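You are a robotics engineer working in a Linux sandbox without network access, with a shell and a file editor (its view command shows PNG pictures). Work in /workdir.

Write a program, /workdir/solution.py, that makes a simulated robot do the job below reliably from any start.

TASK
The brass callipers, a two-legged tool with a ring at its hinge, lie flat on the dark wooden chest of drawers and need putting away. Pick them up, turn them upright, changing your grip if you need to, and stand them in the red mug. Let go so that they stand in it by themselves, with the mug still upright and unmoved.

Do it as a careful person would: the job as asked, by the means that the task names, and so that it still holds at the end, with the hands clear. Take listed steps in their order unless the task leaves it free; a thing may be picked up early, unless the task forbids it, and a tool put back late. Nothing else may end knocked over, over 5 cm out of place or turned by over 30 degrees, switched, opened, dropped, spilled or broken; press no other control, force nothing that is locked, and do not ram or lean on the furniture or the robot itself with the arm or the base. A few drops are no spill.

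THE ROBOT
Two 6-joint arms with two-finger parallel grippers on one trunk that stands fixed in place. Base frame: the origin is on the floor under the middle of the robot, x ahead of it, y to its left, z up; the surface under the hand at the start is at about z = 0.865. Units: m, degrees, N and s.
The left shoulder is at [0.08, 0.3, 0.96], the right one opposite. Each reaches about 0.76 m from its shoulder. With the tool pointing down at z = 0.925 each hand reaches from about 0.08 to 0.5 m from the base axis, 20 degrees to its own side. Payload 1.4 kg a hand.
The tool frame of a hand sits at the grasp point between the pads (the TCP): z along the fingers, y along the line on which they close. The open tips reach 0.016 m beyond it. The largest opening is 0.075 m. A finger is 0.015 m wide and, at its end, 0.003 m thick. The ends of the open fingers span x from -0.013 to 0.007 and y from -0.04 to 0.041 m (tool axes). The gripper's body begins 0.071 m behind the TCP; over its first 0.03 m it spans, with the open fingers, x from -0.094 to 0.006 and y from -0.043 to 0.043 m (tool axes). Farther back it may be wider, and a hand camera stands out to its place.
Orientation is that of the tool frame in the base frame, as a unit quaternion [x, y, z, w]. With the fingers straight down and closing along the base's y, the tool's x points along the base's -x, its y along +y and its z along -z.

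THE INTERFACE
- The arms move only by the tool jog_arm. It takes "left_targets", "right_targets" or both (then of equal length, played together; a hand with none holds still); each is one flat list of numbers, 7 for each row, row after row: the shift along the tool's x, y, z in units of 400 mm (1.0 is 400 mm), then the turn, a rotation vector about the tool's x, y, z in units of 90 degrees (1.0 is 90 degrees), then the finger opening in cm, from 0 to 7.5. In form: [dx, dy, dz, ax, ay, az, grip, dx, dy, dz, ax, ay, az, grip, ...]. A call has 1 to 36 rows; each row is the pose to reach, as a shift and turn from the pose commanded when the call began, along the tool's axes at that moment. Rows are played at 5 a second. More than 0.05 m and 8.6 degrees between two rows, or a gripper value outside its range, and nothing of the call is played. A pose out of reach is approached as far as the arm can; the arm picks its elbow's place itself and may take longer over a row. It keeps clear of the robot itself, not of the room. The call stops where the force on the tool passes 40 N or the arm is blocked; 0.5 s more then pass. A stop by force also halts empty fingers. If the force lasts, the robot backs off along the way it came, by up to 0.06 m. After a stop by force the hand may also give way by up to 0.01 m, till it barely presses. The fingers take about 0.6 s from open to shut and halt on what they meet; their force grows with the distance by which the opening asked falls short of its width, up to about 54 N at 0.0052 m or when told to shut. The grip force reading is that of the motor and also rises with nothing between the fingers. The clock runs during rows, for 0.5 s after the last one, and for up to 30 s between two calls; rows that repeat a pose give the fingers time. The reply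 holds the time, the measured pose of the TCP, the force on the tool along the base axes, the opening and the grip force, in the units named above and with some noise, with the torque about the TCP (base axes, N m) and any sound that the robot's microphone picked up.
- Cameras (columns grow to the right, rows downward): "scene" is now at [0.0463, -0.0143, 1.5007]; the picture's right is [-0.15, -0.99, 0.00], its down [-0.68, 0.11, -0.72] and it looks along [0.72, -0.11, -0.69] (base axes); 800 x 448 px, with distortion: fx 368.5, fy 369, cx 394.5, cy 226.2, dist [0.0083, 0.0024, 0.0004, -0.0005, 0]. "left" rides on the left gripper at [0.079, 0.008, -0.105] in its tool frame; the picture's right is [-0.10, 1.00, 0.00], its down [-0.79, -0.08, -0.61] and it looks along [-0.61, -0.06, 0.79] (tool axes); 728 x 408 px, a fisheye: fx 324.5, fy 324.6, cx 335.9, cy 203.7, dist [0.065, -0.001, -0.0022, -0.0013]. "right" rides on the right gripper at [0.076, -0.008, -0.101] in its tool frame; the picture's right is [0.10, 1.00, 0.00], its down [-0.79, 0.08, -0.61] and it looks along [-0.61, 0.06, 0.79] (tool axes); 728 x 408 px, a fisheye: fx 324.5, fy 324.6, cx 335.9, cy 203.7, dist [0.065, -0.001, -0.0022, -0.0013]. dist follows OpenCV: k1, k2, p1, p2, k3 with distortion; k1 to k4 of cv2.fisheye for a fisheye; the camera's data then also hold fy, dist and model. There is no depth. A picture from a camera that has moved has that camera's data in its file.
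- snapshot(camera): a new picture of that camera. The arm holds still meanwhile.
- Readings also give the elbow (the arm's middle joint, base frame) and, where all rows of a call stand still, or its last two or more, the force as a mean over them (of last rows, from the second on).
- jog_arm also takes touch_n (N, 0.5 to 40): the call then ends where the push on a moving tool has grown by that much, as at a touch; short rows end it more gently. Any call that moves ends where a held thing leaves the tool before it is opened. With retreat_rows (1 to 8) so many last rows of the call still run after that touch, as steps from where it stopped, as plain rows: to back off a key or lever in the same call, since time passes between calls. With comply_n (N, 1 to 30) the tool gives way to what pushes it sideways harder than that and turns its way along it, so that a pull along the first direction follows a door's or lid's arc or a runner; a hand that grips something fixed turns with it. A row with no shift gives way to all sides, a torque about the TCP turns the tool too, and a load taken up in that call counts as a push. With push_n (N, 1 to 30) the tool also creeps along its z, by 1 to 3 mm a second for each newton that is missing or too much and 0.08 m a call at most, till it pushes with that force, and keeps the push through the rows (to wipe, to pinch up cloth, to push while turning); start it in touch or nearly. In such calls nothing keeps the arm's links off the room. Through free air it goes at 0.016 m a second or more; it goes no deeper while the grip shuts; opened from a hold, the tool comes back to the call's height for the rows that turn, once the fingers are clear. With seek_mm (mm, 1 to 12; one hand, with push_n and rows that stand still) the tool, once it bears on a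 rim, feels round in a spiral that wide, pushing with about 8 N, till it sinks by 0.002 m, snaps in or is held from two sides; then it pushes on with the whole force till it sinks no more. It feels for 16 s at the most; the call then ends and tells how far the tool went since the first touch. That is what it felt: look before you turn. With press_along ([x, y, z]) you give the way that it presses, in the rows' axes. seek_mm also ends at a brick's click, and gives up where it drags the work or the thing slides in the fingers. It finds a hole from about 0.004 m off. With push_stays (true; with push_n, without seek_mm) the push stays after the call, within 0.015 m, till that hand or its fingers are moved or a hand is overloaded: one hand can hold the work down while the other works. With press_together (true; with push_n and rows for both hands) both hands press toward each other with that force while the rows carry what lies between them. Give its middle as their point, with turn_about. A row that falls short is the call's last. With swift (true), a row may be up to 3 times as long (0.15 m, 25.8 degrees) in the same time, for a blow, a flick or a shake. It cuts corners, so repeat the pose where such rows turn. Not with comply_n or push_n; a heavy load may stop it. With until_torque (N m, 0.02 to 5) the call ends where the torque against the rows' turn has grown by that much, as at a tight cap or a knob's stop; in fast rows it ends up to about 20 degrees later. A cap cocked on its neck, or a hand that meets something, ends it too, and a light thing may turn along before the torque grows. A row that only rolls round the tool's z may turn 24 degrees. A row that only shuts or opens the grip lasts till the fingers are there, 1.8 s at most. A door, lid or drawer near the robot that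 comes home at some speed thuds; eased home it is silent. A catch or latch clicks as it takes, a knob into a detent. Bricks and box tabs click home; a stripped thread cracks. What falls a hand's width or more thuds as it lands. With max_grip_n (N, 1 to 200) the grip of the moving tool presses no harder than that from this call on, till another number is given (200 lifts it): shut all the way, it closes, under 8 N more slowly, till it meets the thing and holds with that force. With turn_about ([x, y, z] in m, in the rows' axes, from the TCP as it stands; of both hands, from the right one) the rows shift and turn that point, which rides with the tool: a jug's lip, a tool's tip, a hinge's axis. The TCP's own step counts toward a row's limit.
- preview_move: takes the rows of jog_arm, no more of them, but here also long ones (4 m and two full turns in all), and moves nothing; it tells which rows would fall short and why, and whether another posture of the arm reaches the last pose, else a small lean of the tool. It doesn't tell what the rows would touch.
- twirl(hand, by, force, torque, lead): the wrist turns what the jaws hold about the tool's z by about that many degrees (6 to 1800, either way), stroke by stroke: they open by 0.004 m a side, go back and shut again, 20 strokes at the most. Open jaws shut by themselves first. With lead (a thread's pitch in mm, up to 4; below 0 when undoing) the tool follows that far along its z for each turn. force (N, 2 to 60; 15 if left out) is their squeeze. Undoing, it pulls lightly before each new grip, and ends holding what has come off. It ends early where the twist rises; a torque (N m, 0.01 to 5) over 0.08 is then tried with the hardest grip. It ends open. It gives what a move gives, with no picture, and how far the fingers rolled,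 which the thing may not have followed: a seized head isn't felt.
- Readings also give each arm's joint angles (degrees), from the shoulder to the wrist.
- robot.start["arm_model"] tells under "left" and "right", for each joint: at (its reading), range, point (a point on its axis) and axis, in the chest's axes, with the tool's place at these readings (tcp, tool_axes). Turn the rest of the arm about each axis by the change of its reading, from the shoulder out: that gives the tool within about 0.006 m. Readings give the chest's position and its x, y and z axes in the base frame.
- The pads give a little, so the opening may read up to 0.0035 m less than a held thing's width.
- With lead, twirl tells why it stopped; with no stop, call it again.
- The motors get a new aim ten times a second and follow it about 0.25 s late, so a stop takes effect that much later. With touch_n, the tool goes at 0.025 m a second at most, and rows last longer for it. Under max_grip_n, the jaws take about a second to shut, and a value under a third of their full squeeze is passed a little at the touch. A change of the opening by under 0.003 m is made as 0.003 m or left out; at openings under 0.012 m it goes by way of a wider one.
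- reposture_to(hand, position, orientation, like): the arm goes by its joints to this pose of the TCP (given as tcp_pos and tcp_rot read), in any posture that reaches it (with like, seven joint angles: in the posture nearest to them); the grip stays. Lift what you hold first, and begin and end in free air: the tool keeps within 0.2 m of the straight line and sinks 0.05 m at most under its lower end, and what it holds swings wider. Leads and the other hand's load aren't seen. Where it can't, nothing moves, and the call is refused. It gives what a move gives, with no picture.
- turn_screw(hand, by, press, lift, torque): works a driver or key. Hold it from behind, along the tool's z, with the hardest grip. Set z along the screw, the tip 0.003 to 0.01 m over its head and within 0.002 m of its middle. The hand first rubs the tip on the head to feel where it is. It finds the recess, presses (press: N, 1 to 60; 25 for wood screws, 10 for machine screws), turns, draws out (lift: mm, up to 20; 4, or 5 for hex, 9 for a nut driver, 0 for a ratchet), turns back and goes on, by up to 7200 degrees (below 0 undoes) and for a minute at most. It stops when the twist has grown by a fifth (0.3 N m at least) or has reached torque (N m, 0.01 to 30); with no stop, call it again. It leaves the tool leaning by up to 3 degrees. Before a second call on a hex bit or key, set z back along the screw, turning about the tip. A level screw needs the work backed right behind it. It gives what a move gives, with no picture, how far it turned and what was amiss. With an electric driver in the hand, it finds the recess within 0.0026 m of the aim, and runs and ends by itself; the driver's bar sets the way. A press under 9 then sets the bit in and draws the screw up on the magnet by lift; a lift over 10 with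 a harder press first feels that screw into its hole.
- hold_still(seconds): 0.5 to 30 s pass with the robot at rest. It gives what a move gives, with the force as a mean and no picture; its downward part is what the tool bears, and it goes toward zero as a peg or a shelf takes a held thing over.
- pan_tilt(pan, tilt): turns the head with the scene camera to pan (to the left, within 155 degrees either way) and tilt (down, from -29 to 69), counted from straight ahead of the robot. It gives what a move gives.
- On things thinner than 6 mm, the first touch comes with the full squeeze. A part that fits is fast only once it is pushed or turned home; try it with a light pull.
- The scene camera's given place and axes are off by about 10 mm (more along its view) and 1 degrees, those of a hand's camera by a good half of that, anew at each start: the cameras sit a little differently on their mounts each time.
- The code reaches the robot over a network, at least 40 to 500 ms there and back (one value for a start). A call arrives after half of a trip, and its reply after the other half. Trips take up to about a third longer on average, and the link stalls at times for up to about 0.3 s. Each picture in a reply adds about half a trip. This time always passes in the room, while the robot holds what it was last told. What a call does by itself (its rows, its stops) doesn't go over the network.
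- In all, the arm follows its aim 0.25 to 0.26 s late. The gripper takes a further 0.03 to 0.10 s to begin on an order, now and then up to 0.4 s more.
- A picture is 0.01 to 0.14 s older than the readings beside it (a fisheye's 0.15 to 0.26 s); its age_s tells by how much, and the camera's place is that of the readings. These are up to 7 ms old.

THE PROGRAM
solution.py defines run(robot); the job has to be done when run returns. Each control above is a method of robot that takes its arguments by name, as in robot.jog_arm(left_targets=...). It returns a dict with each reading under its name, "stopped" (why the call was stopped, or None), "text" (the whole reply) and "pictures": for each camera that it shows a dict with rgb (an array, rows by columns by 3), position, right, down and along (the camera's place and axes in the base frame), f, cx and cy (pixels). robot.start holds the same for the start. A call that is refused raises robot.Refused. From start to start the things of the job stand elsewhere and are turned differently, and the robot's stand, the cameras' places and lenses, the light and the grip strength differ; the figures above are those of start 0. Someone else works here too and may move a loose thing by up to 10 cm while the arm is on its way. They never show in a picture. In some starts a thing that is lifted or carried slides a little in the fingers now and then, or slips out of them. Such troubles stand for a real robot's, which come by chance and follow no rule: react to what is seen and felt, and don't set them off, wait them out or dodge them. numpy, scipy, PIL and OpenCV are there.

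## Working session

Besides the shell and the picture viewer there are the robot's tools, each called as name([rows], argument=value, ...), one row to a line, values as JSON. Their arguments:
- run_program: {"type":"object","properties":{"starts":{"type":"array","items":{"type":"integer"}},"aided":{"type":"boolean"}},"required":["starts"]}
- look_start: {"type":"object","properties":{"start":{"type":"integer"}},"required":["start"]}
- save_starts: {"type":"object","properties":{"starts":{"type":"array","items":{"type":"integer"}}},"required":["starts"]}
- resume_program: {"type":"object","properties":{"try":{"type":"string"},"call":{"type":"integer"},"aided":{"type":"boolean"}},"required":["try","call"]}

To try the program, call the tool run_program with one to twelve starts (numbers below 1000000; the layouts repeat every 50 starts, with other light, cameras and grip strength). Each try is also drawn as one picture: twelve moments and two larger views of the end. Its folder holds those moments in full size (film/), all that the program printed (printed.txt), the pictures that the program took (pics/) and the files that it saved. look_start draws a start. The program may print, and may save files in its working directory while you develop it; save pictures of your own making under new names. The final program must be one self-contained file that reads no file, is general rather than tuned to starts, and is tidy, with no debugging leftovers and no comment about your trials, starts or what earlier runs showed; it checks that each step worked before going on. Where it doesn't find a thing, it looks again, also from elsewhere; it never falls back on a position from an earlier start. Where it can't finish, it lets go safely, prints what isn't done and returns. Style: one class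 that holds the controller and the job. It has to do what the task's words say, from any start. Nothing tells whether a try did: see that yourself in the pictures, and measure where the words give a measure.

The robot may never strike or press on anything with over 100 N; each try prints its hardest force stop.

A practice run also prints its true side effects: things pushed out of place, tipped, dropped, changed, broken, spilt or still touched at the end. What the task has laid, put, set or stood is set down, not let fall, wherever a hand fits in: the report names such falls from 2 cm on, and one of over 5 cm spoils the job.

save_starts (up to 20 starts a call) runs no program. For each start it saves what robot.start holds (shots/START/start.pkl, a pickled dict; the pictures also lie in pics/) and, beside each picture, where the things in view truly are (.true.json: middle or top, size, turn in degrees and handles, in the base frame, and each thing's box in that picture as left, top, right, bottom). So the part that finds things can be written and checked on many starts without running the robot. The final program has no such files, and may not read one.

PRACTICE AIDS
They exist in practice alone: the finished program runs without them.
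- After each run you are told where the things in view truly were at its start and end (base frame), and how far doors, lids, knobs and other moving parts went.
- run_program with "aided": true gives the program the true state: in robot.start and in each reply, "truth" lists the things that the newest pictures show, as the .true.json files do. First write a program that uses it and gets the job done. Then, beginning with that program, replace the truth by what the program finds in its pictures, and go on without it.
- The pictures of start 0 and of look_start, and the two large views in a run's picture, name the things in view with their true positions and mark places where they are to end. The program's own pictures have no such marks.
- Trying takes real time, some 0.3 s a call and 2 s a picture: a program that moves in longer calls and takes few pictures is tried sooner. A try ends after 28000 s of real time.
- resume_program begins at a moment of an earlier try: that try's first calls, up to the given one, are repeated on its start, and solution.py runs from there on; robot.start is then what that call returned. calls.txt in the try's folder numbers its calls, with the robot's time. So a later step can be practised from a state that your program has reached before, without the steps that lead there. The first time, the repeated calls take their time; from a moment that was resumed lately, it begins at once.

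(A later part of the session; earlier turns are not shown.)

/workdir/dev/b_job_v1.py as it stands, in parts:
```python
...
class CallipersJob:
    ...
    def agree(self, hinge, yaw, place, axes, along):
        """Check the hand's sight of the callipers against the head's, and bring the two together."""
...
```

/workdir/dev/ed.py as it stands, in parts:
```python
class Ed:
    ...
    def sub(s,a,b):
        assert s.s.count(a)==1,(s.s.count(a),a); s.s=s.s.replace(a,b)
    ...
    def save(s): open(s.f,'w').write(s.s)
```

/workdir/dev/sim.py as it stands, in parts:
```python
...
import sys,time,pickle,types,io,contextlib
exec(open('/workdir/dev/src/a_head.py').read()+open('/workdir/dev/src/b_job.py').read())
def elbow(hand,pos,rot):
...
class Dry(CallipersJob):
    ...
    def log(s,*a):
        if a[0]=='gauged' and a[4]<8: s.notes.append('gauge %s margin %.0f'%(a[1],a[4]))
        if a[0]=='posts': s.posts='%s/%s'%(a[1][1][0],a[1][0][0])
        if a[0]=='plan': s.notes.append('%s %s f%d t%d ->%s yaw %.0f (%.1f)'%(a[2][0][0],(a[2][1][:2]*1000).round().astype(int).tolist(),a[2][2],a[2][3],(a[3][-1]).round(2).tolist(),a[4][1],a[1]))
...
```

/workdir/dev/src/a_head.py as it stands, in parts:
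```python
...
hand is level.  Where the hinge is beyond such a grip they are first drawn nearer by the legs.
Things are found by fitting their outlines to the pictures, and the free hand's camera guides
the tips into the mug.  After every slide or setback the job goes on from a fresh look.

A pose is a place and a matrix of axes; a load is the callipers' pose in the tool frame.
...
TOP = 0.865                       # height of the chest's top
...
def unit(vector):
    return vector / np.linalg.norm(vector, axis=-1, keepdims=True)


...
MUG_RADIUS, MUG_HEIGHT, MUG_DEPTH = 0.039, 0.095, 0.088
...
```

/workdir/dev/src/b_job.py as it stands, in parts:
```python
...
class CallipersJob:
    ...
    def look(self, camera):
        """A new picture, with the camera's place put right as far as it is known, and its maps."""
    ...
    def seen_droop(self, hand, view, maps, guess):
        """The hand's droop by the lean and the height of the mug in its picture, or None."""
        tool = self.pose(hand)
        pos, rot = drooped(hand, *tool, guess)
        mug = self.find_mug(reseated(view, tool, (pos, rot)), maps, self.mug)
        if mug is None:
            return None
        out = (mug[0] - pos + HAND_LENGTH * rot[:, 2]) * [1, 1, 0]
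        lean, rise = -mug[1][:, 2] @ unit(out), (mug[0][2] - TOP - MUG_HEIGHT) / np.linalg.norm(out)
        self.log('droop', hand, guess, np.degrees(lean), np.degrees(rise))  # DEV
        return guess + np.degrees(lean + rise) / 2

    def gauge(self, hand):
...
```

```bash
cd /workdir; sed -n 500,992p dev/src/b_job.py; cat dev/src/c_dev.py
```

```text
        carriers = {}
        for spare, hand, tilt in product(SPARES, SIDE, (16, 12, 8)):
            rot = orient(0, tilt)
            load = PINCH + 0.005 * rot[2], rot.T
            if hand not in carriers and self.standing_pose(hand, load, [spare]):
                carriers[hand] = tilt, SPARES[spare]
        if not carriers:
            raise Setback('the mug is out of reach')
        return carriers

    def entry(self, axes):
        """Where the tips are to enter the mouth so that the legs end just short of the rim."""
        ahead = unit(np.cross(axes[:, 1], UP))
        slope = axes[:, 0] @ ahead / axes[2, 0]
        off_centre = np.clip(0.021 - MUG_DEPTH * slope, -0.013, 0.005)
        return self.mug + MUG_HEIGHT * UP + off_centre * ahead

    def slide_goals(self, carriers, hinge, yaw):
        """Free places and headings for the callipers, each with its cost.

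        First those where a carrier can take the hinge, then those that lead toward them.
        All leave room for a finger on either side of it.
        """
        steps = np.arange(-0.24, 0.241, 0.015)
        dx, dy, spin = (a.ravel() for a in np.meshgrid(steps, steps, np.arange(-100, 101, 10)))
        goals, yaws = hinge + np.c_[dx, dy, 0 * dx], yaw + spin
        balls = np.vstack([CALLIPERS_BALLS, [(0, side * 0.025, 0, 0.005) for side in (1, -1)]])
        points = carry(balls[:, :3], goals, turn('z', yaws))
        free = (self.on_map(self.clutter, points) - balls[:, 3]).min(-1)
        inside = points[..., 0].min(-1) - self.edge
        balance = np.minimum(goals[:, 0], (goals + turn('z', yaws) @ BALANCE)[:, 0]) - self.edge
        good = (free > 0.006) & (inside > -0.025) & (balance > 0.045)
        goals, yaws = goals[good], yaws[good]
        costs = (short_of(0.02, free[good]) / 0.015 + short_of(0.01, inside[good]) / 0.03
                 + np.linalg.norm(goals - hinge, axis=1) / 0.2 + abs(yaws - yaw) / 90)
        taking, nearing = [], []
        for hand, (most, cost) in carriers.items():
            out = (goals - SHOULDER[hand]) * [1, 1, 0]
            reach, askew = np.linalg.norm(out, axis=1), abs(wrap(yaws - heading(out)))
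            near = reach < 0.55
            tilts = np.full(len(goals), np.inf)
            tilts[near] = self.hinge_tilt(hand, goals[near], yaws[near], most, spare=0.02)
            taking.append(costs + cost + short_of(tilts, BEST_TILT) / 5 + (askew / 70) ** 2)
            nearing.append(costs + cost + short_of(reach, 0.46) / 0.02 + askew / 15)
        for totals in (taking, nearing):
            total, best = np.min(totals, 0), np.unique(np.argsort(totals)[:, :400])
            best = best[np.isfinite(total[best])]
            yield goals[best], yaws[best], total[best]

    def plan_slide(self, carriers, hinge, yaw, like=None):
        """A grip and a way over the top toward where a carrier can take the hinge."""
        grips = [grip for grip in self.sliding_grips(hinge, yaw)
                 if like is None or (grip.hand, grip.facing) == (like.hand, like.facing)]
        for goals, yaws, costs in self.slide_goals(carriers, hinge, yaw):
            plans = []
            for grip, pull in product(grips, FIRST_PULLS) if len(goals) else []:
                hinges, headings = self.slide_ways(hinge, yaw, goals, yaws, grip, pull)
                total = costs + self.slide_costs(hinges, headings, grip)
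                total += self.misgivings(grip) + abs(pull[1]) / 0.04
                best = total.argmin()
                plans.append((total[best], grip, hinges[best], headings[best]))
            plan = min(plans, key=lambda plan: plan[0], default=(np.inf,))
            if np.isfinite(plan[0]):
                self.log('plan', plan[0], (plan[1].hand, plan[1].spot.place, plan[1].facing, plan[1].tilt), plan[2][[0, 3, -1], :2], plan[3][[0, -1]], 'edge', self.edge)  # DEV
                return plan[1:]
        raise Setback('no way to bring the callipers within reach')

    def sliding_grips(self, hinge, yaw):
        """The grips with which the callipers can be slid from where they lie."""
        for hand, facing, spot in product(SIDE, (0, 180), (*LEG_SPOTS, HINGE)):
            grips = [Grip(hand, spot, facing, tilt) for tilt in range(6, spot.steepest + 1, 4)]
            yield from [grip for grip in grips if self.grip_fits(hinge, yaw, grip, 0.006)][:3:2]

    def misgivings(self, grip):
        """A cost for each time that a grip like this one has failed."""
        return sum(0.7 + 0.7 * (grip.spot is other.spot) for other in self.failed_grips
                   if (other.hand, other.facing) == (grip.hand, grip.facing))

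    @staticmethod
    def slide_ways(hinge, yaw, goals, yaws, grip, pull):
        """Poses of the callipers on ways that begin with a straight pull, back or aside."""
        back = turn('z', yaw + grip.facing) @ pull
        part = np.r_[np.zeros(3), np.linspace(0, 1, 13)]
        pulled = np.r_[0, 1 / 3, 2 / 3, np.ones(13)][:, None]
        hinges = hinge + pulled * back + part[:, None] * (goals - hinge - back)[:, None]
        return hinges, yaw + part * (yaws - yaw)[:, None]

    def slide_costs(self, hinges, yaws, grip):
        """What speaks against each way of sliding; infinite for one that cannot be gone."""
        pos, rot = grip_pose(hinges, yaws, grip)
        balls = hand_balls(grip.spot.opening)
        axes = turn('z', yaws)
        fingertips = carry(balls[:2, :3], pos, rot)
        points = np.concatenate([carry(CALLIPERS_BALLS[:, :3], hinges, axes), fingertips], -2)
        free = self.on_map(self.clutter, points) - np.r_[CALLIPERS_BALLS[:, 3], balls[:2, 3]]
        hand_room, own_room = self.room(pos, rot, balls), self.room(hinges, axes, CALLIPERS_BALLS)
        room = np.minimum(hand_room, own_room)
        crowding = short_of(np.minimum(free[:, :1], 0.016), free).max((1, 2))
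        nearness = short_of(np.minimum(room[:, :1], 0.03), room).max(1)
        overhang = short_of(self.edge + 0.015, fingertips[..., 0]).max((1, 2))
        balance = (hinges + axes @ BALANCE)[..., 0] - self.edge
        margin = self.margin(grip.hand, pos, rot).min(1)
        possible = ((margin > 3) & (crowding < 0.018) & (overhang < 0.03)
                    & (hand_room.min(1) > 0.005)
                    & (own_room.min(1) > np.minimum(own_room[:, 0] - 0.003, 0.005))
                    & (balance.min(1) >= np.minimum(balance[:, 0], 0.04)))
        cost = (crowding / 0.008 + nearness / 0.012 + overhang / 0.015 + grip.tilt / 30
                + short_of(0.025, room[:, 0]) / 0.01 + 0.3 * (grip.hand == 'left')
                + short_of(7, margin) / 5 + self.on_map(self.pale, points).mean((1, 2)))
        return np.where(possible, cost, np.inf)

    # --------------------------------------------------------------------------------- handling

    def station(self, grip, middle, way):
        """A pose from which the hand's camera shows all that lies round a place, best facing so."""
        outward = heading(middle - SHOULDER[grip.hand])
        balls = hand_balls(grip.spot.opening)
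        stations = []
        for part, height, tilt in product((0, 0.3, 0.6, 1), (0.16, 0.19, 0.22), range(4, 47, 6)):
            facing = way + part * wrap(outward - way)
            rot = orient(facing, tilt)
            back = 0.125 + height * np.tan(np.radians(tilt + 4))
            pos = middle - back * turn('z', facing)[:, 0] + height * UP - rot @ HAND_EYE
            if self.margin(grip.hand, pos, rot) > 5:
                flaws = 0.01 * part + 0.05 * height + 0.0002 * abs(tilt - BEST_TILT)
                stations.append((min(self.berth, self.room(pos, rot, balls)) - flaws, (pos, rot)))
        if not stations:
            raise Setback('no place from which the hand can look at the callipers')
        return max(stations, key=lambda station: station[0])[1]

    def approach(self, grip, hinge, yaw):
        """Bring the open hand to where its camera shows all of the callipers, and look.

        Gives their place and axes, and how far that is from where the head saw them.
        """
        hand, middle = grip.hand, hinge + turn('z', yaw) @ BALANCE
        self.opening[hand] = grip.spot.opening
        station = self.station(grip, middle, yaw + grip.facing)
        expected = hinge
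        for _ in range(2):
            self.travel(hand, station)
            self.settle(hand, 0.006, 1)
            if self.mug_has_moved(*self.look('scene')):
                raise Setback('the mug has been moved')
            place, axes = self.inspect(hand, hinge, yaw)
            offset = (place + axes @ BALANCE - middle) * [1, 1, 0]
            self.log('agree', offset, wrap(heading(axes[:, 0]) - yaw))  # DEV
            if abs(wrap(heading(axes[:, 0]) - yaw)) > 10:
                break
            if np.linalg.norm((place - expected)[:2]) < 0.016:
                self.shift_scene(offset)
                return place, axes, offset
            self.park(hand)
            again = self.find_lying(*self.look('scene'))
            if again is None or np.linalg.norm(again[0] - hinge) > 0.005:
                break
            expected = place
        raise Setback('the callipers have been moved')

    def touch_down(self, hand, first, highest=0.0):
        """Go down by first, then in short steps till the tool rests lightly on something.

        Above the height highest, only a clear push counts as resting.
        """
        self.shift(hand, -first * UP, step=0.008)
        for _ in range(15):
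            height = self.pose(hand)[0][2]
            self.shift(hand, -0.004 * UP, rest=1)
            lag = self.lag(hand)[2]
            if height - self.pose(hand)[0][2] < 0.0012 and (height < highest or lag > 0.008):
                self.shift(hand, max(0.004, lag - 0.005) * UP)
                return
        raise Setback('nothing was met on the way down')

    def come_down(self, grip, place, axes):
        """Set the open fingers on the top astride the spot; gives the callipers' pose there."""
        hand = grip.hand
        shown, height = (0.05, 0.017) if grip.spot is HINGE else (LEG_LENGTH, 0.022)
        local_pos, local_rot = grip_pose(-grip.spot.place, 0, grip, height)
        for _ in range(3):
            level = turn('z', heading(axes[:, 0]))
            spot = place + level @ grip.spot.place
            askew = rotation(np.clip(rotation_vector(axes @ level.T), -3, 3)) @ level
            if self.margin(hand, spot + askew @ local_pos, askew @ local_rot) > 2:
                level = askew
            self.travel(hand, (spot + level @ local_pos, level @ local_rot))
            self.settle(hand)
            place, axes = self.follow(hand, spot - axes @ grip.spot.place, axes, shown)
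            pos = self.pose(hand)[0]
            miss = place + axes @ grip.spot.place + level @ local_pos - pos
            self.shift(hand, miss * [1, 1, 0], exact=False)
            contact = pos[2] - height + max(miss[2], 0)
            self.log('contact expected', contact)  # DEV
            self.touch_down(hand, self.aim[hand][0][2] - contact - 0.004)
            if grip.spot is not HINGE:
                return place, axes
            pos, rot = self.pose(hand)
            place[2] = (pos + rot @ PINCH)[2] + 0.005
            place, axes = self.follow(hand, place, axes, shown)
            miss = (place - 0.005 * axes[:, 2] - pos) @ rot - PINCH
            self.log('miss', miss)  # DEV
            if abs(miss[0]) < 0.004 and abs(miss[1]) < 0.006:
                return place, axes
            self.rise(hand, 0.02)
        raise Setback('the fingers did not come to the hinge')

    def close_on(self, grip, force):
        self.set_opening(grip.hand, 0, max_grip_n=force)
        if not grip.spot.widths[0] < self.gap(grip.hand) < grip.spot.widths[1]:
            raise Setback('the fingers did not close on the callipers')

    def let_go(self, hand, opening):
        """Open on the top without pressing on it, and rise clear of the callipers."""
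        self.shift(hand, 0.7 * self.lag(hand))
        self.set_opening(hand, opening)
        self.rise(hand, 0.03)

    def slide(self, carriers, hinge, yaw):
        """Draw the callipers over the top to where their hinge can be taken from above."""
        grip, hinges, yaws = self.plan_slide(carriers, hinge, yaw)
        self.failed_grips.append(grip)
        place, axes, offset = self.approach(grip, hinge, yaw)
        hinges = hinges + offset
        if np.linalg.norm(offset) > 0.007:
            grip, hinges, yaws = self.plan_slide(carriers, hinge + offset, yaw, grip)
            self.opening[grip.hand] = grip.spot.opening
        self.come_down(grip, place, axes)
        try:
            self.close_on(grip, 30)
            pos, rot = grip_pose(hinges, yaws, grip)
            start, tool = self.aim[grip.hand]
            fade = np.linspace(1, 0, len(pos))[:, None]
            pos += (start - pos[0]) * np.c_[fade, fade, np.ones_like(fade)]
            self.move(grip.hand, list(zip(pos, rot @ rot[0].T @ tool))[1:], step=0.015, swing=5)
            self.steer(grip.hand, np.r_[pos[-1, :2], self.pose(grip.hand)[0][2]])
            self.check_hold(grip.hand)
        finally:
            self.let_go(grip.hand, grip.spot.opening - 0.006)
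        self.failed_grips.clear()
        self.failed_takes = 0

    def take(self, hand, hinge, yaw, tilt):
        """Take the callipers by the hinge and lift them off the top."""
        grip = Grip(hand, HINGE, 0, tilt)
        self.failed_takes += 1
        place, axes, _ = self.approach(grip, hinge, yaw)
        most, _ = self.carriers().get(hand, (0, 0))
        tilt = self.hinge_tilt(hand, place, heading(axes[:, 0]), most, spare=0, room=0.005)
        if not np.isfinite(tilt):
            raise Setback('the hinge is out of reach')
        place, axes = self.come_down(grip._replace(tilt=tilt), place, axes)
        self.hold = Hold(hand, self.pose(hand), as_load(self.pose(hand), place, axes))
        self.close_on(grip, 200)
        self.failed_takes = 0
        self.rise(hand, 0.05)

    def lay_back(self):
        """End a carry that went wrong: what is still held goes back to where it was taken."""
        hand, (pos, rot), load = self.hold
        if self.gap(hand) > EMPTY and self.pose(hand)[0][2] > pos[2] + 0.01:
            self.park(OTHER[hand])
            self.draw_out(hand, load)
            self.travel(hand, (pos + 0.03 * UP, rot), load, exact=False)
            if np.linalg.norm(self.pose(hand)[0] - pos) > 0.055:
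                raise Setback('the callipers could not be brought back')
            self.touch_down(hand, 0.02, pos[2] + 0.004)
        self.let_go(hand, HINGE.opening)
        self.hold = None

    def draw_out(self, hand, load):
        """Lift the held callipers well above the rim if they hang in the mug or near it."""
        pos, rot = self.pose(hand)
        tips = pos + rot @ (load[0] + load[1] @ TIPS) - self.mug - MUG_HEIGHT * UP
        hanging = (rot @ load[1])[2, 0] > 0.7
        if hanging and np.linalg.norm(tips[:2]) < 0.15 and tips[2] < HOVER - 0.01:
            self.shift(hand, (HOVER - tips[2]) * UP, step=0.01, exact=False)

    def check_hold(self, hand):
        if self.gap(hand) < EMPTY:
            raise Setback('the callipers slipped out of the fingers')

    def check_load(self, hand, load):
        """The same load, unless the hand's own camera shows that it has slipped."""
        self.check_hold(hand)
        view, maps = self.look(hand)
        pos, rot = self.pose(hand)
        hinge, axes = pos + rot @ load[0], rot @ load[1]
        place, found, share = find_gripped(view, maps['brass'], hinge, axes)
        self.log('gripped', (place - hinge) @ rot, rotation_vector(rot.T @ found @ load[1].T), share)  # DEV
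        self.keep('fit', (hand, view['pos'], view['rot'], place, found, None))  # DEV
        slipped = (np.linalg.norm(place - hinge) > 0.007
                   or found[:, 0] @ axes[:, 0] < np.cos(np.radians(7)))
        return as_load((pos, rot), place, found) if slipped and share > 0.22 else load

    def watch_posts(self, hand):
        """Two lists of poses from which the free hand sees the mug from different sides."""
        balls = hand_balls(0.075)
        pos, rot = self.aim[OTHER[hand]]
        forearm = np.linspace(pos + rot @ WRIST, self.readings[OTHER[hand] + '_elbow'], 8)
        other = np.vstack([carry_balls(balls, pos, rot), np.c_[forearm, np.full(8, 0.05)]])
        other = np.vstack([other - [0, 0, down, 0] for down in (0, 0.07, 0.14)])
        behind = heading(rot[:, 2])
        posts = {}
        for aside, tilt, distance in product(range(40, 121, 5), (33, 22, 42),
                                             (0.33, 0.37, 0.29, 0.42)):
            way = behind - SIDE[hand] * aside
            pos, rot = self.mug_post(way, tilt, distance)
            centres = carry(balls[:, :3], pos, rot)[:, None]
            apart = np.linalg.norm(centres - other[:, :3], axis=-1) - other[:, 3] - balls[:, 3:]
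            if (abs(way) < 85 and self.margin(hand, pos, rot) > 8 and apart.min() > 0.055
                    and self.room(pos, rot, balls) > 0.04):
                posts.setdefault((aside, tilt), (pos, rot))
        if not posts:
            raise Setback('no place from which the free hand can watch')
        first = min(posts)[0]
        self.log('posts', [sorted(posts, key=lambda key: abs(key[0] - aside))[:3] for aside in (first + 45, first)])  # DEV
        return [[posts[key] for key in sorted(posts, key=lambda key: abs(key[0] - aside))[:4]]
                for aside in (first + 45, first)]

    def watch(self, hand, posts, tips, axes):
        """Sight the tips from the first of these posts that serves, and keep that one first."""
        for _ in posts:
            self.travel(hand, posts[0], exact=False)
            sighting = self.sight_tips(hand, tips, axes)
            if sighting:
                return sighting
            posts.append(posts.pop(0))
        return None

    def sight_tips(self, camera, tips, axes):
        """Where a camera shows the tips against the mug, with rows that weigh that; or None."""
        sight = self.look_at_mug(camera)
        if sight is None:
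            return None
        view, maps = sight
        place, found, share = find_held(view, maps['brass'], tips, axes)
        self.log('held', camera, place - tips, rotation_vector(found @ axes.T), share)  # DEV
        self.keep('fit', (camera, view['pos'], view['rot'], place - found @ TIPS, found, self.mug))  # DEV
        if share < 0.4:
            return None
        ray = unit(place - view['pos'])
        across = unit(np.cross(ray, found[:, 0]))
        if camera == 'scene':
            return place, np.array([across / 0.004])
        blur = np.interp(share, (0.4, 0.65), (3, 1))
        height_blur = np.interp(abs(ray @ axes[:, 1]), (0.8, 0.92), (0.003, 0.01))
        return place, np.array([across / 0.001, np.cross(ray, across) / height_blur]) / blur

    def turn_upright(self, hand, load):
        """Raise the hinge till the legs hang down, still over the free place where they lay."""
        pos, rot = self.aim[hand]
        axes = turn('z', heading(rot @ load[1][:, 0])) @ turn('y', BEST_TILT - 90)
        pose = np.r_[pos[:2], TOP + 0.19], axes @ load[1].T
        if self.margin(hand, *pose) > 4 and self.room(pose[0], axes, CALLIPERS_BALLS) > 0.03:
            self.travel(hand, pose, load)

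    def hover(self, hand, load):
        """Hold the callipers upright over the mug; gives the other hand's places to watch from."""
        pose = self.standing_pose(hand, load, SPARES)
        if pose is None:
            raise Setback('the mug is out of reach')
        self.park(OTHER[hand])
        self.travel(hand, (pose[0] + HOVER * UP, pose[1]), load)
        self.opening[OTHER[hand]] = 0.075
        return self.watch_posts(OTHER[hand])

    def line_up(self, hand, load):
        """Bring the tips close over the mug's mouth; gives the tool's place with them in it."""
        sides, mug = self.hover(hand, load), self.mug
        error = np.zeros(3)
        for _ in range(8):
            felt = self.check_load(hand, load)
            pos, rot = self.pose(hand)
            axes = rot @ load[1]
            tips = pos + rot @ load[0] + axes @ TIPS
            sightings = [self.sight_tips('scene', tips + error, axes)]
            if felt is not load or np.linalg.norm(self.mug - mug) > 0.015:
                self.draw_out(hand, load)
                load, sides, mug = felt, self.hover(hand, felt), self.mug
                continue
            sightings += [self.watch(OTHER[hand], posts, tips + error, axes) for posts in sides]
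            sides.reverse()
            sightings = [sighting for sighting in sightings if sighting]
            if len(sightings) < 2:
                break
            error = blend([(tips, np.eye(3) / 0.014), *sightings]) - tips
            miss = tips + error - self.entry(axes)
            self.log('aim', miss @ turn('z', heading(axes[:, 1]) - 90), 'error', error, 'lean', axes[:, 0])  # DEV
            self.keep('aim', (tips + error - self.mug, axes))  # DEV
            if np.linalg.norm(miss[:2]) < 0.005 and miss[2] < 0.05:
                return pos - miss, load
            self.steer(hand, pos - miss + (0.036 + self.lag(hand)[2]) * UP, 0.0012)
        raise Setback('the tips could not be brought over the mug')

    def lower(self, hand, mouth, depth, stride):
        """Lower the tips to a depth under the mouth; tells whether they got there freely."""
        for _ in range(10):
            height = self.pose(hand)[0][2]
            left = height - mouth[2] + depth
            if left < 0.004:
                return True
            self.steer(hand, np.r_[mouth[:2], height - min(stride, left)], 0.002)
            self.check_hold(hand)
            if self.lag(hand)[2] > HELD_UP:
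                break
        return False

    def sees_legs_inside(self, hand, axes):
        """Whether the free hand's camera shows that both legs have gone into the mouth."""
        for post in self.watch_posts(hand)[1][:2]:
            self.travel(hand, post, exact=False)
            sight = self.look_at_mug(hand)
            if sight and legs_in_mouth(*sight, self.mug, axes):
                return True
            self.log('TROUBLE legs not seen inside')  # DEV
        return False

    def release(self, hand):
        """Open and draw the hand back from the standing callipers."""
        self.set_opening(hand, 0.05, max_grip_n=200)
        self.hold = None
        back = unit(self.aim[hand][1][:, 2] * [1, 1, 0])
        self.shift(hand, 0.015 * UP - 0.08 * back, step=0.015, exact=False)

    def stand(self):
        """Turn the callipers upright, lower them to the mug's floor and leave them there.

        A tip that lands on the rim holds the tool up or turns the callipers in the fingers.
        """
        hand = self.hold.hand
        load = self.check_load(hand, self.hold.load)
        self.turn_upright(hand, load)
        for _ in range(3):
            mouth, load = self.line_up(hand, self.check_load(hand, load))
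            if (self.lower(hand, mouth, 0.03, 0.012) and self.check_load(hand, load) is load
                    and self.sees_legs_inside(OTHER[hand], self.pose(hand)[1] @ load[1])
                    and self.lower(hand, mouth, MUG_DEPTH - 0.016, 0.026)):
                self.touch_down(hand, 0.004, mouth[2] - MUG_DEPTH + 0.01)
                self.log('floor', self.pose(hand)[0][2] - mouth[2] + MUG_DEPTH)  # DEV
                self.release(hand)
                return
            self.log('TROUBLE not in')  # DEV
            self.draw_out(hand, load)
        raise Setback('the callipers did not go into the mug')

    def attempt(self):
        """Look, then do the next thing that is needed; tells whether the job is done."""
        if self.hold:
            self.lay_back()
        lying = self.survey()
        if lying is None:
            return True
        if self.to_gauge:
            self.gauge(self.to_gauge.pop(0))
            return False
        hinge, yaw = lying
        carriers, spare = self.carriers(), 0.005 + 0.01 * self.failed_takes
        tilts = {hand: float(self.hinge_tilt(hand, hinge, yaw, most, spare))
                 for hand, (most, _) in carriers.items()}
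        hand = min(tilts, key=lambda hand: tilts[hand] / 5 + carriers[hand][1])
        if np.isfinite(tilts[hand]):
            self.take(hand, hinge, yaw, tilts[hand])
            self.stand()
        else:
            self.slide(carriers, hinge, yaw)
        return False

    def wind_up(self):
        """Put down what is still held and take both hands away."""
        with suppress(Setback, self.robot.Refused):
            if self.hold:
                self.lay_back()
        with suppress(Setback, self.robot.Refused):
            if self.hold:
                self.let_go(self.hold.hand, HINGE.opening)
            for hand in SIDE:
                self.park(hand)

    def run(self):
        for _ in range(ATTEMPTS):
            try:
                if self.attempt():
                    print('The callipers stand in the mug.')
                    return
            except (Setback, self.robot.Refused) as setback:
                print('Setback:', setback)
                self.log('SETBACK', setback)  # DEV
        self.wind_up()
        print('Not done: the callipers were not seen standing in the mug.')


def run(robot):
    CallipersJob(robot).run()


# ======== development harness
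import pickle, traceback, time
_LOG = open('log.txt', 'w'); _KEEP = []
def _fmt(x):
    if isinstance(x, np.ndarray):
        return str(np.round(x * 1000, 1).tolist()) + 'mm' if abs(x).max() < 0.1 else str(np.round(x, 4 if abs(x).max() < 1.6 else 1).tolist())
    if isinstance(x, (float, np.floating)): return '%.3f' % x
    if isinstance(x, (list, tuple)): return '(' + ', '.join(_fmt(y) for y in x) + ')'
    return str(x)
def _log(*a): _LOG.write(' '.join(_fmt(x) for x in a) + '\n'); _LOG.flush()
CallipersJob.log = staticmethod(_log)
CallipersJob.keep = staticmethod(lambda tag, data: _KEEP.append((tag, data)))
class _Proxy:
    def __init__(s, robot): s.r = robot; s.start = robot.start; s.n = 0; s.last = robot.start; s.Refused = robot.Refused; s.job = None
    def __getattr__(s, name):
        def call(**kw):
            r = getattr(s.r, name)(**kw); s.n += 1
            if name == 'snapshot':
                _KEEP.append(('snap', dict(n=s.n, camera=kw['camera'], picture=r['pictures'][kw['camera']], truth=r.get('truth'), state={k: v for k, v in s.last.items() if k not in ('pictures', 'text', 'truth')})))
                t = {x['name']: x for x in r.get('truth') or []}; c = t.get('brass map callipers'); m = t.get('red mug')
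                _log('#%d snap' % s.n, kw['camera'], c and '%s y%d t%d' % (c['centre'], c['yaw'], c['tilt']), m and str(m['top'][:2]))
            else:
                s.last = r
                if name != 'jog_arm': _log('#%d' % s.n, name, kw)
            return r
        return call
_move = CallipersJob.move
def _logged_move(self, hand, path, *a, **kw):
    try: _move(self, hand, path, *a, **kw)
    finally:
        r = self.readings; p, R = self.pose(hand); g, G = path[-1]
        extra = [l for l in r['text'].split('\n') if not l.startswith(('time', 'left_', 'right_', 'chest', 'head', 'truth')) and 'joints allow' not in l]
        _log('#%d' % self.robot.n, 't%.0f' % r['time'], hand[0], 'at %d %d %.1f' % tuple(p * 1000), 'lag %.0f %.0f %.0f' % tuple((p - g) * 1000), 'r%.1f' % np.linalg.norm(rotation_vector(R @ G.T)), 'g%.1f' % (1000 * self.gap(hand)), str(extra)[:200] if extra else '')
CallipersJob.move = _logged_move
def run(robot):
    t0 = time.process_time()
    try: CallipersJob(_Proxy(robot)).run()
    except Exception: _log(traceback.format_exc()); print(traceback.format_exc()[-600:])
    finally:
        _log('cpu', time.process_time() - t0); pickle.dump(_KEEP, open('keep.pkl', 'wb'))
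```

```bash
cd /workdir; ls; ls tries 2>/dev/null | tail -12; for d in $(ls -d tries/03[89]* tries/040* 2>/dev/null); do echo $d; find $d -name log.txt | while read f; do echo " $f"; grep -E '^(droop|gauged)' $f | cut -c1-70; done; done
```

```text
__pycache__
dev
log.txt
pics
runs
shots
solution.py
start0
```

```bash
cd /workdir; cat dev/brief.sh; cat dev/ed.py
```

```text
#!/bin/bash
for d in /workdir/runs/$1*; do echo "== ${d##*/}"; awk '/^SETBACK|^TROUBLE|Error/{print substr($0,1,100)} /^plan/{printf "plan%s%s ",$2,$3} /^miss/{printf "m%s%s ",$2,$3} /^aim/{printf "a%s%s%s ",$2,$3,$4} /^floor/{printf "fl%s ",$2} /^standing/{if($2>0.25)printf "st%s ",$2} END{print ""}' $d/log.txt; done
class Ed:
    def __init__(s,f): s.f='/workdir/dev/src/'+f; s.s=open(s.f).read()
    def sub(s,a,b):
        assert s.s.count(a)==1,(s.s.count(a),a); s.s=s.s.replace(a,b)
    def block(s,start,end,new):
        i=s.s.index(start); j=s.s.index(end,i) if end else len(s.s); s.s=s.s[:i]+new+s.s[j:]
    def save(s): open(s.f,'w').write(s.s)
```

```bash
cd /workdir; ls runs | tail -14; for d in runs/039* runs/040*; do echo $d; grep -E '^(droop|gauged)' $d/log.txt | cut -c1-70; done
```

```text
037_start34
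038_start134
038_start84
039_start134
039_start372
039_start84
040_start606
040_start607
040_start608
040_start609
040_start610
040_start616
040_start622
040_start634
runs/039_start134
droop left 0 2.002 2.113
droop left 2.057 -0.128 0.018
gauged left 2.002 margin 18.959 [0.269, 0.1192, 1.1001]
droop right 0 10.310 9.046
droop right 9.678 0.828 -0.086
gauged right 10.049 margin 18.199 [0.265, -0.1337, 1.1001]
runs/039_start372
droop left 0 2.125 2.391
droop left 2.258 -0.161 0.093
gauged left 2.224 margin 14.463 [0.2693, 0.2377, 1.0999]
droop right 0 4.000 3.436
droop right 3.718 0.515 -0.097
gauged right 3.927 margin 16.973 [0.3327, 0.0297, 1.0999]
runs/039_start84
droop left 0 1.820 2.360
droop left 2.090 -0.318 0.242
gauged left 2.052 margin 19.033 [0.2688, 0.1169, 1.1001]
droop right 0 10.243 8.948
droop right 9.595 1.029 0.200
gauged right 10.210 margin 17.990 [0.2634, -0.1365, 1.1001]
runs/040_start606
droop left 0 -0.413 1.314
droop left 0.451 -0.821 0.886
gauged left 0.483 margin 17.058 [0.2723, 0.1714, 1.1001]
droop right 0 3.951 3.631
droop right 3.791 0.321 0.078
gauged right 3.991 margin 20.921 [0.2993, -0.0678, 1.1001]
runs/040_start607
droop left 0 0.387 0.263
droop left 0.325 0.077 -0.055
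gauged left 0.336 margin 20.863 [0.3642, 0.1778, 1.1]
droop right 0 -2.568 -3.993
droop right -3.280 0.498 -0.654
gauged right -3.359 margin 15.905 [0.3955, -0.0214, 1.1]
runs/040_start608
droop left 0 -1.549 -1.356
droop left -1.452 -0.241 0.068
gauged left -1.539 margin 19.390 [0.3256, 0.2006, 1.0999]
droop right 0 2.647 3.163
droop right 2.905 -0.072 0.473
gauged right 3.105 margin 17.149 [0.3678, -0.0048, 1.0999]
runs/040_start609
droop left 0 2.930 3.919
droop left 3.425 -0.334 0.754
gauged left 3.634 margin 17.662 [0.3102, 0.2451, 1.1]
droop right 0 -2.361 -3.604
droop right -2.983 0.622 -0.511
gauged right -2.927 margin 40.355 [0.3596, 0.0403, 1.0675]
runs/040_start610
droop left 0 2.802 2.709
droop left 2.756 0.192 0.103
gauged left 2.903 margin 18.419 [0.3186, 0.2331, 1.1]
droop right 0 -2.693 -2.683
droop right -2.688 -0.084 0.023
gauged right -2.718 margin 10.483 [0.375, 0.0393, 1.1]
runs/040_start616
droop left 0 3.363 3.266
droop left 3.315 -9.075 0.988
gauged left -0.729 margin 19.232 [0.295, 0.1454, 1.1]
droop right 0 5.124 4.605
droop right 4.865 0.549 0.107
gauged right 5.193 margin 20.821 [0.3091, -0.0899, 1.1]
runs/040_start622
droop left 0 1.564 1.202
droop left 1.383 0.317 0.041
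gauged left 1.562 margin 17.200 [0.2987, 0.2264, 1.1]
droop right 0 5.093 6.364
droop right 5.728 -0.669 0.642
gauged right 5.715 margin 15.846 [0.3542, 0.0226, 1.1]
runs/040_start634
droop left 0 1.015 2.238
droop left 1.627 -0.495 0.693
gauged left 1.725 margin 18.325 [0.2627, 0.1284, 1.0999]
droop right 0 11.110 10.181
droop right 10.645 0.689 0.300
gauged right 11.139 margin 18.408 [0.263, -0.1267, 1.1]
```

```bash
cd /workdir; python3 - <<'E'
import sys; sys.path.insert(0,'dev')
from ed import Ed
e=Ed('b_job.py')
e.sub('''        """The hand's droop by the lean and the height of the mug in its picture, or None."""''','''        """The hand's droop by the mug's lean and height in its picture; None unless they agree."""''')
e.sub('''        lean, rise = -mug[1][:, 2] @ unit(out), (mug[0][2] - TOP - MUG_HEIGHT) / np.linalg.norm(out)
        self.log('droop', hand, guess, np.degrees(lean), np.degrees(rise))  # DEV
        return guess + np.degrees(lean + rise) / 2
''','''        lean = np.degrees(-mug[1][:, 2] @ unit(out))
        rise = np.degrees((mug[0][2] - TOP - MUG_HEIGHT) / np.linalg.norm(out))
        self.log('droop', hand, guess, lean, rise)  # DEV
        return guess + (lean + rise) / 2 if abs(lean - rise) < 3.5 else None
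''')
e.save()
e=Ed('a_head.py')
e.sub('''Things are found by fitting their outlines to the pictures, and the free hand's camera guides
the tips into the mug.  After every slide or setback the job goes on from a fresh look.
''','''Things are found by fitting their outlines to the pictures.  Each hand first gauges its droop by
sighting the mug, and the free hand's camera guides the tips into it.  After every slide or
setback the job goes on from a fresh look.
''')
e.save()
E
dev/build.sh final; awk 'length>100' solution.py | head; grep -nE 'DEV|\.log\(|\.keep\(|open\(' solution.py; python3 -m pyflakes solution.py 2>&1 | head; dev/build.sh; sed -n 1,30p dev/sim.py
```

```text
1465 solution.py
377:        light = np.log(sample(view['rgb'], project(view, grid), np.nan).sum(-1) + 10)
python3.13: No module named pyflakes
1532 solution.py
# kinematic dry run of the job's logic on made-up layouts (perfect arm and perception)
import os; os.environ['OMP_NUM_THREADS']=os.environ['OPENBLAS_NUM_THREADS']='1'
import sys,time,pickle,types,io,contextlib
exec(open('/workdir/dev/src/a_head.py').read()+open('/workdir/dev/src/b_job.py').read())
def elbow(hand,pos,rot):
    wrist=pos+rot@WRIST-SHOULDER[hand]; T=turn('z',heading(wrist)); z=(T.T@rot)[:,2]; pitch=np.arctan2(z[0],z[2])
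    out=np.hypot(*wrist[:2])-0.02-0.074*np.sin(pitch); rise=wrist[2]-0.074*np.cos(pitch); u,l=0.264,0.2523
    c=np.clip((out**2+rise**2-u*u-l*l)/(2*u*l),-1,1); sh=np.arctan2(out,rise)-np.arctan2(l*np.sin(np.arccos(c)),u+l*c)
    return SHOULDER[hand]+T@[0.02+u*np.sin(sh),0,u*np.cos(sh)]
DROOP=dict(zip(('left','right'),map(float,os.environ.get('DROOP','0,0').split(','))))
class Fake:
    class Refused(Exception): pass
    def __init__(s,w):
        s.w=w; s.p={h:(np.array([0.306,0.3*k,0.885]),orient(0,0)) for h,k in SIDE.items()}; s.gap={h:0.075 for h in SIDE}; s.held=None; s.start=s.read(''); s.worst=1
    def read(s,text):
        r={'stopped':None,'text':text,'head pan, tilt':(0,55)}
        for h in SIDE:
            p0,R0=s.p[h]; p,R=drooped(h,p0,R0,DROOP[h]); z=p[2]; p[2]+=max(0,TOP-(p+R@PINCH)[2])
            if s.held and s.held[0]==h:
                t=p+R@(s.held[1]+s.held[2]@TIPS)
                if (R@s.held[2])[2,0]>0.8 and np.linalg.norm(t[:2]-s.w['mug'][:2])<0.03: p[2]+=max(0,TOP+0.007-t[2])
            p=p0+(p[2]-z)*UP; r[h+'_tcp_pos']=p; r[h+'_tcp_rot']=Rotation.from_matrix(R0).as_quat(); r[h+'_finger_gap']=s.gap[h]; r[h+'_elbow']=elbow(h,p,R0)
        return r
    def jog_arm(s,max_grip_n=None,**kw):
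        (k,rows),=kw.items(); h=k.split('_')[0]; p0,R0=s.p[h]; text=''
        for row in np.reshape(rows,(-1,7)):
            p,R=p0+R0@row[:3]*0.4,R0@rotation(row[3:6]*90)
            if min(joint_margin(h,p,R),joint_margin(h,*drooped(h,p,R,DROOP[h])))<-1: text='out of reach'
            s.p[h]=p,R
        r=s.read(text); p=r[h+'_tcp_pos']; w=s.w; p,R=drooped(h,p,R,DROOP[h])
```

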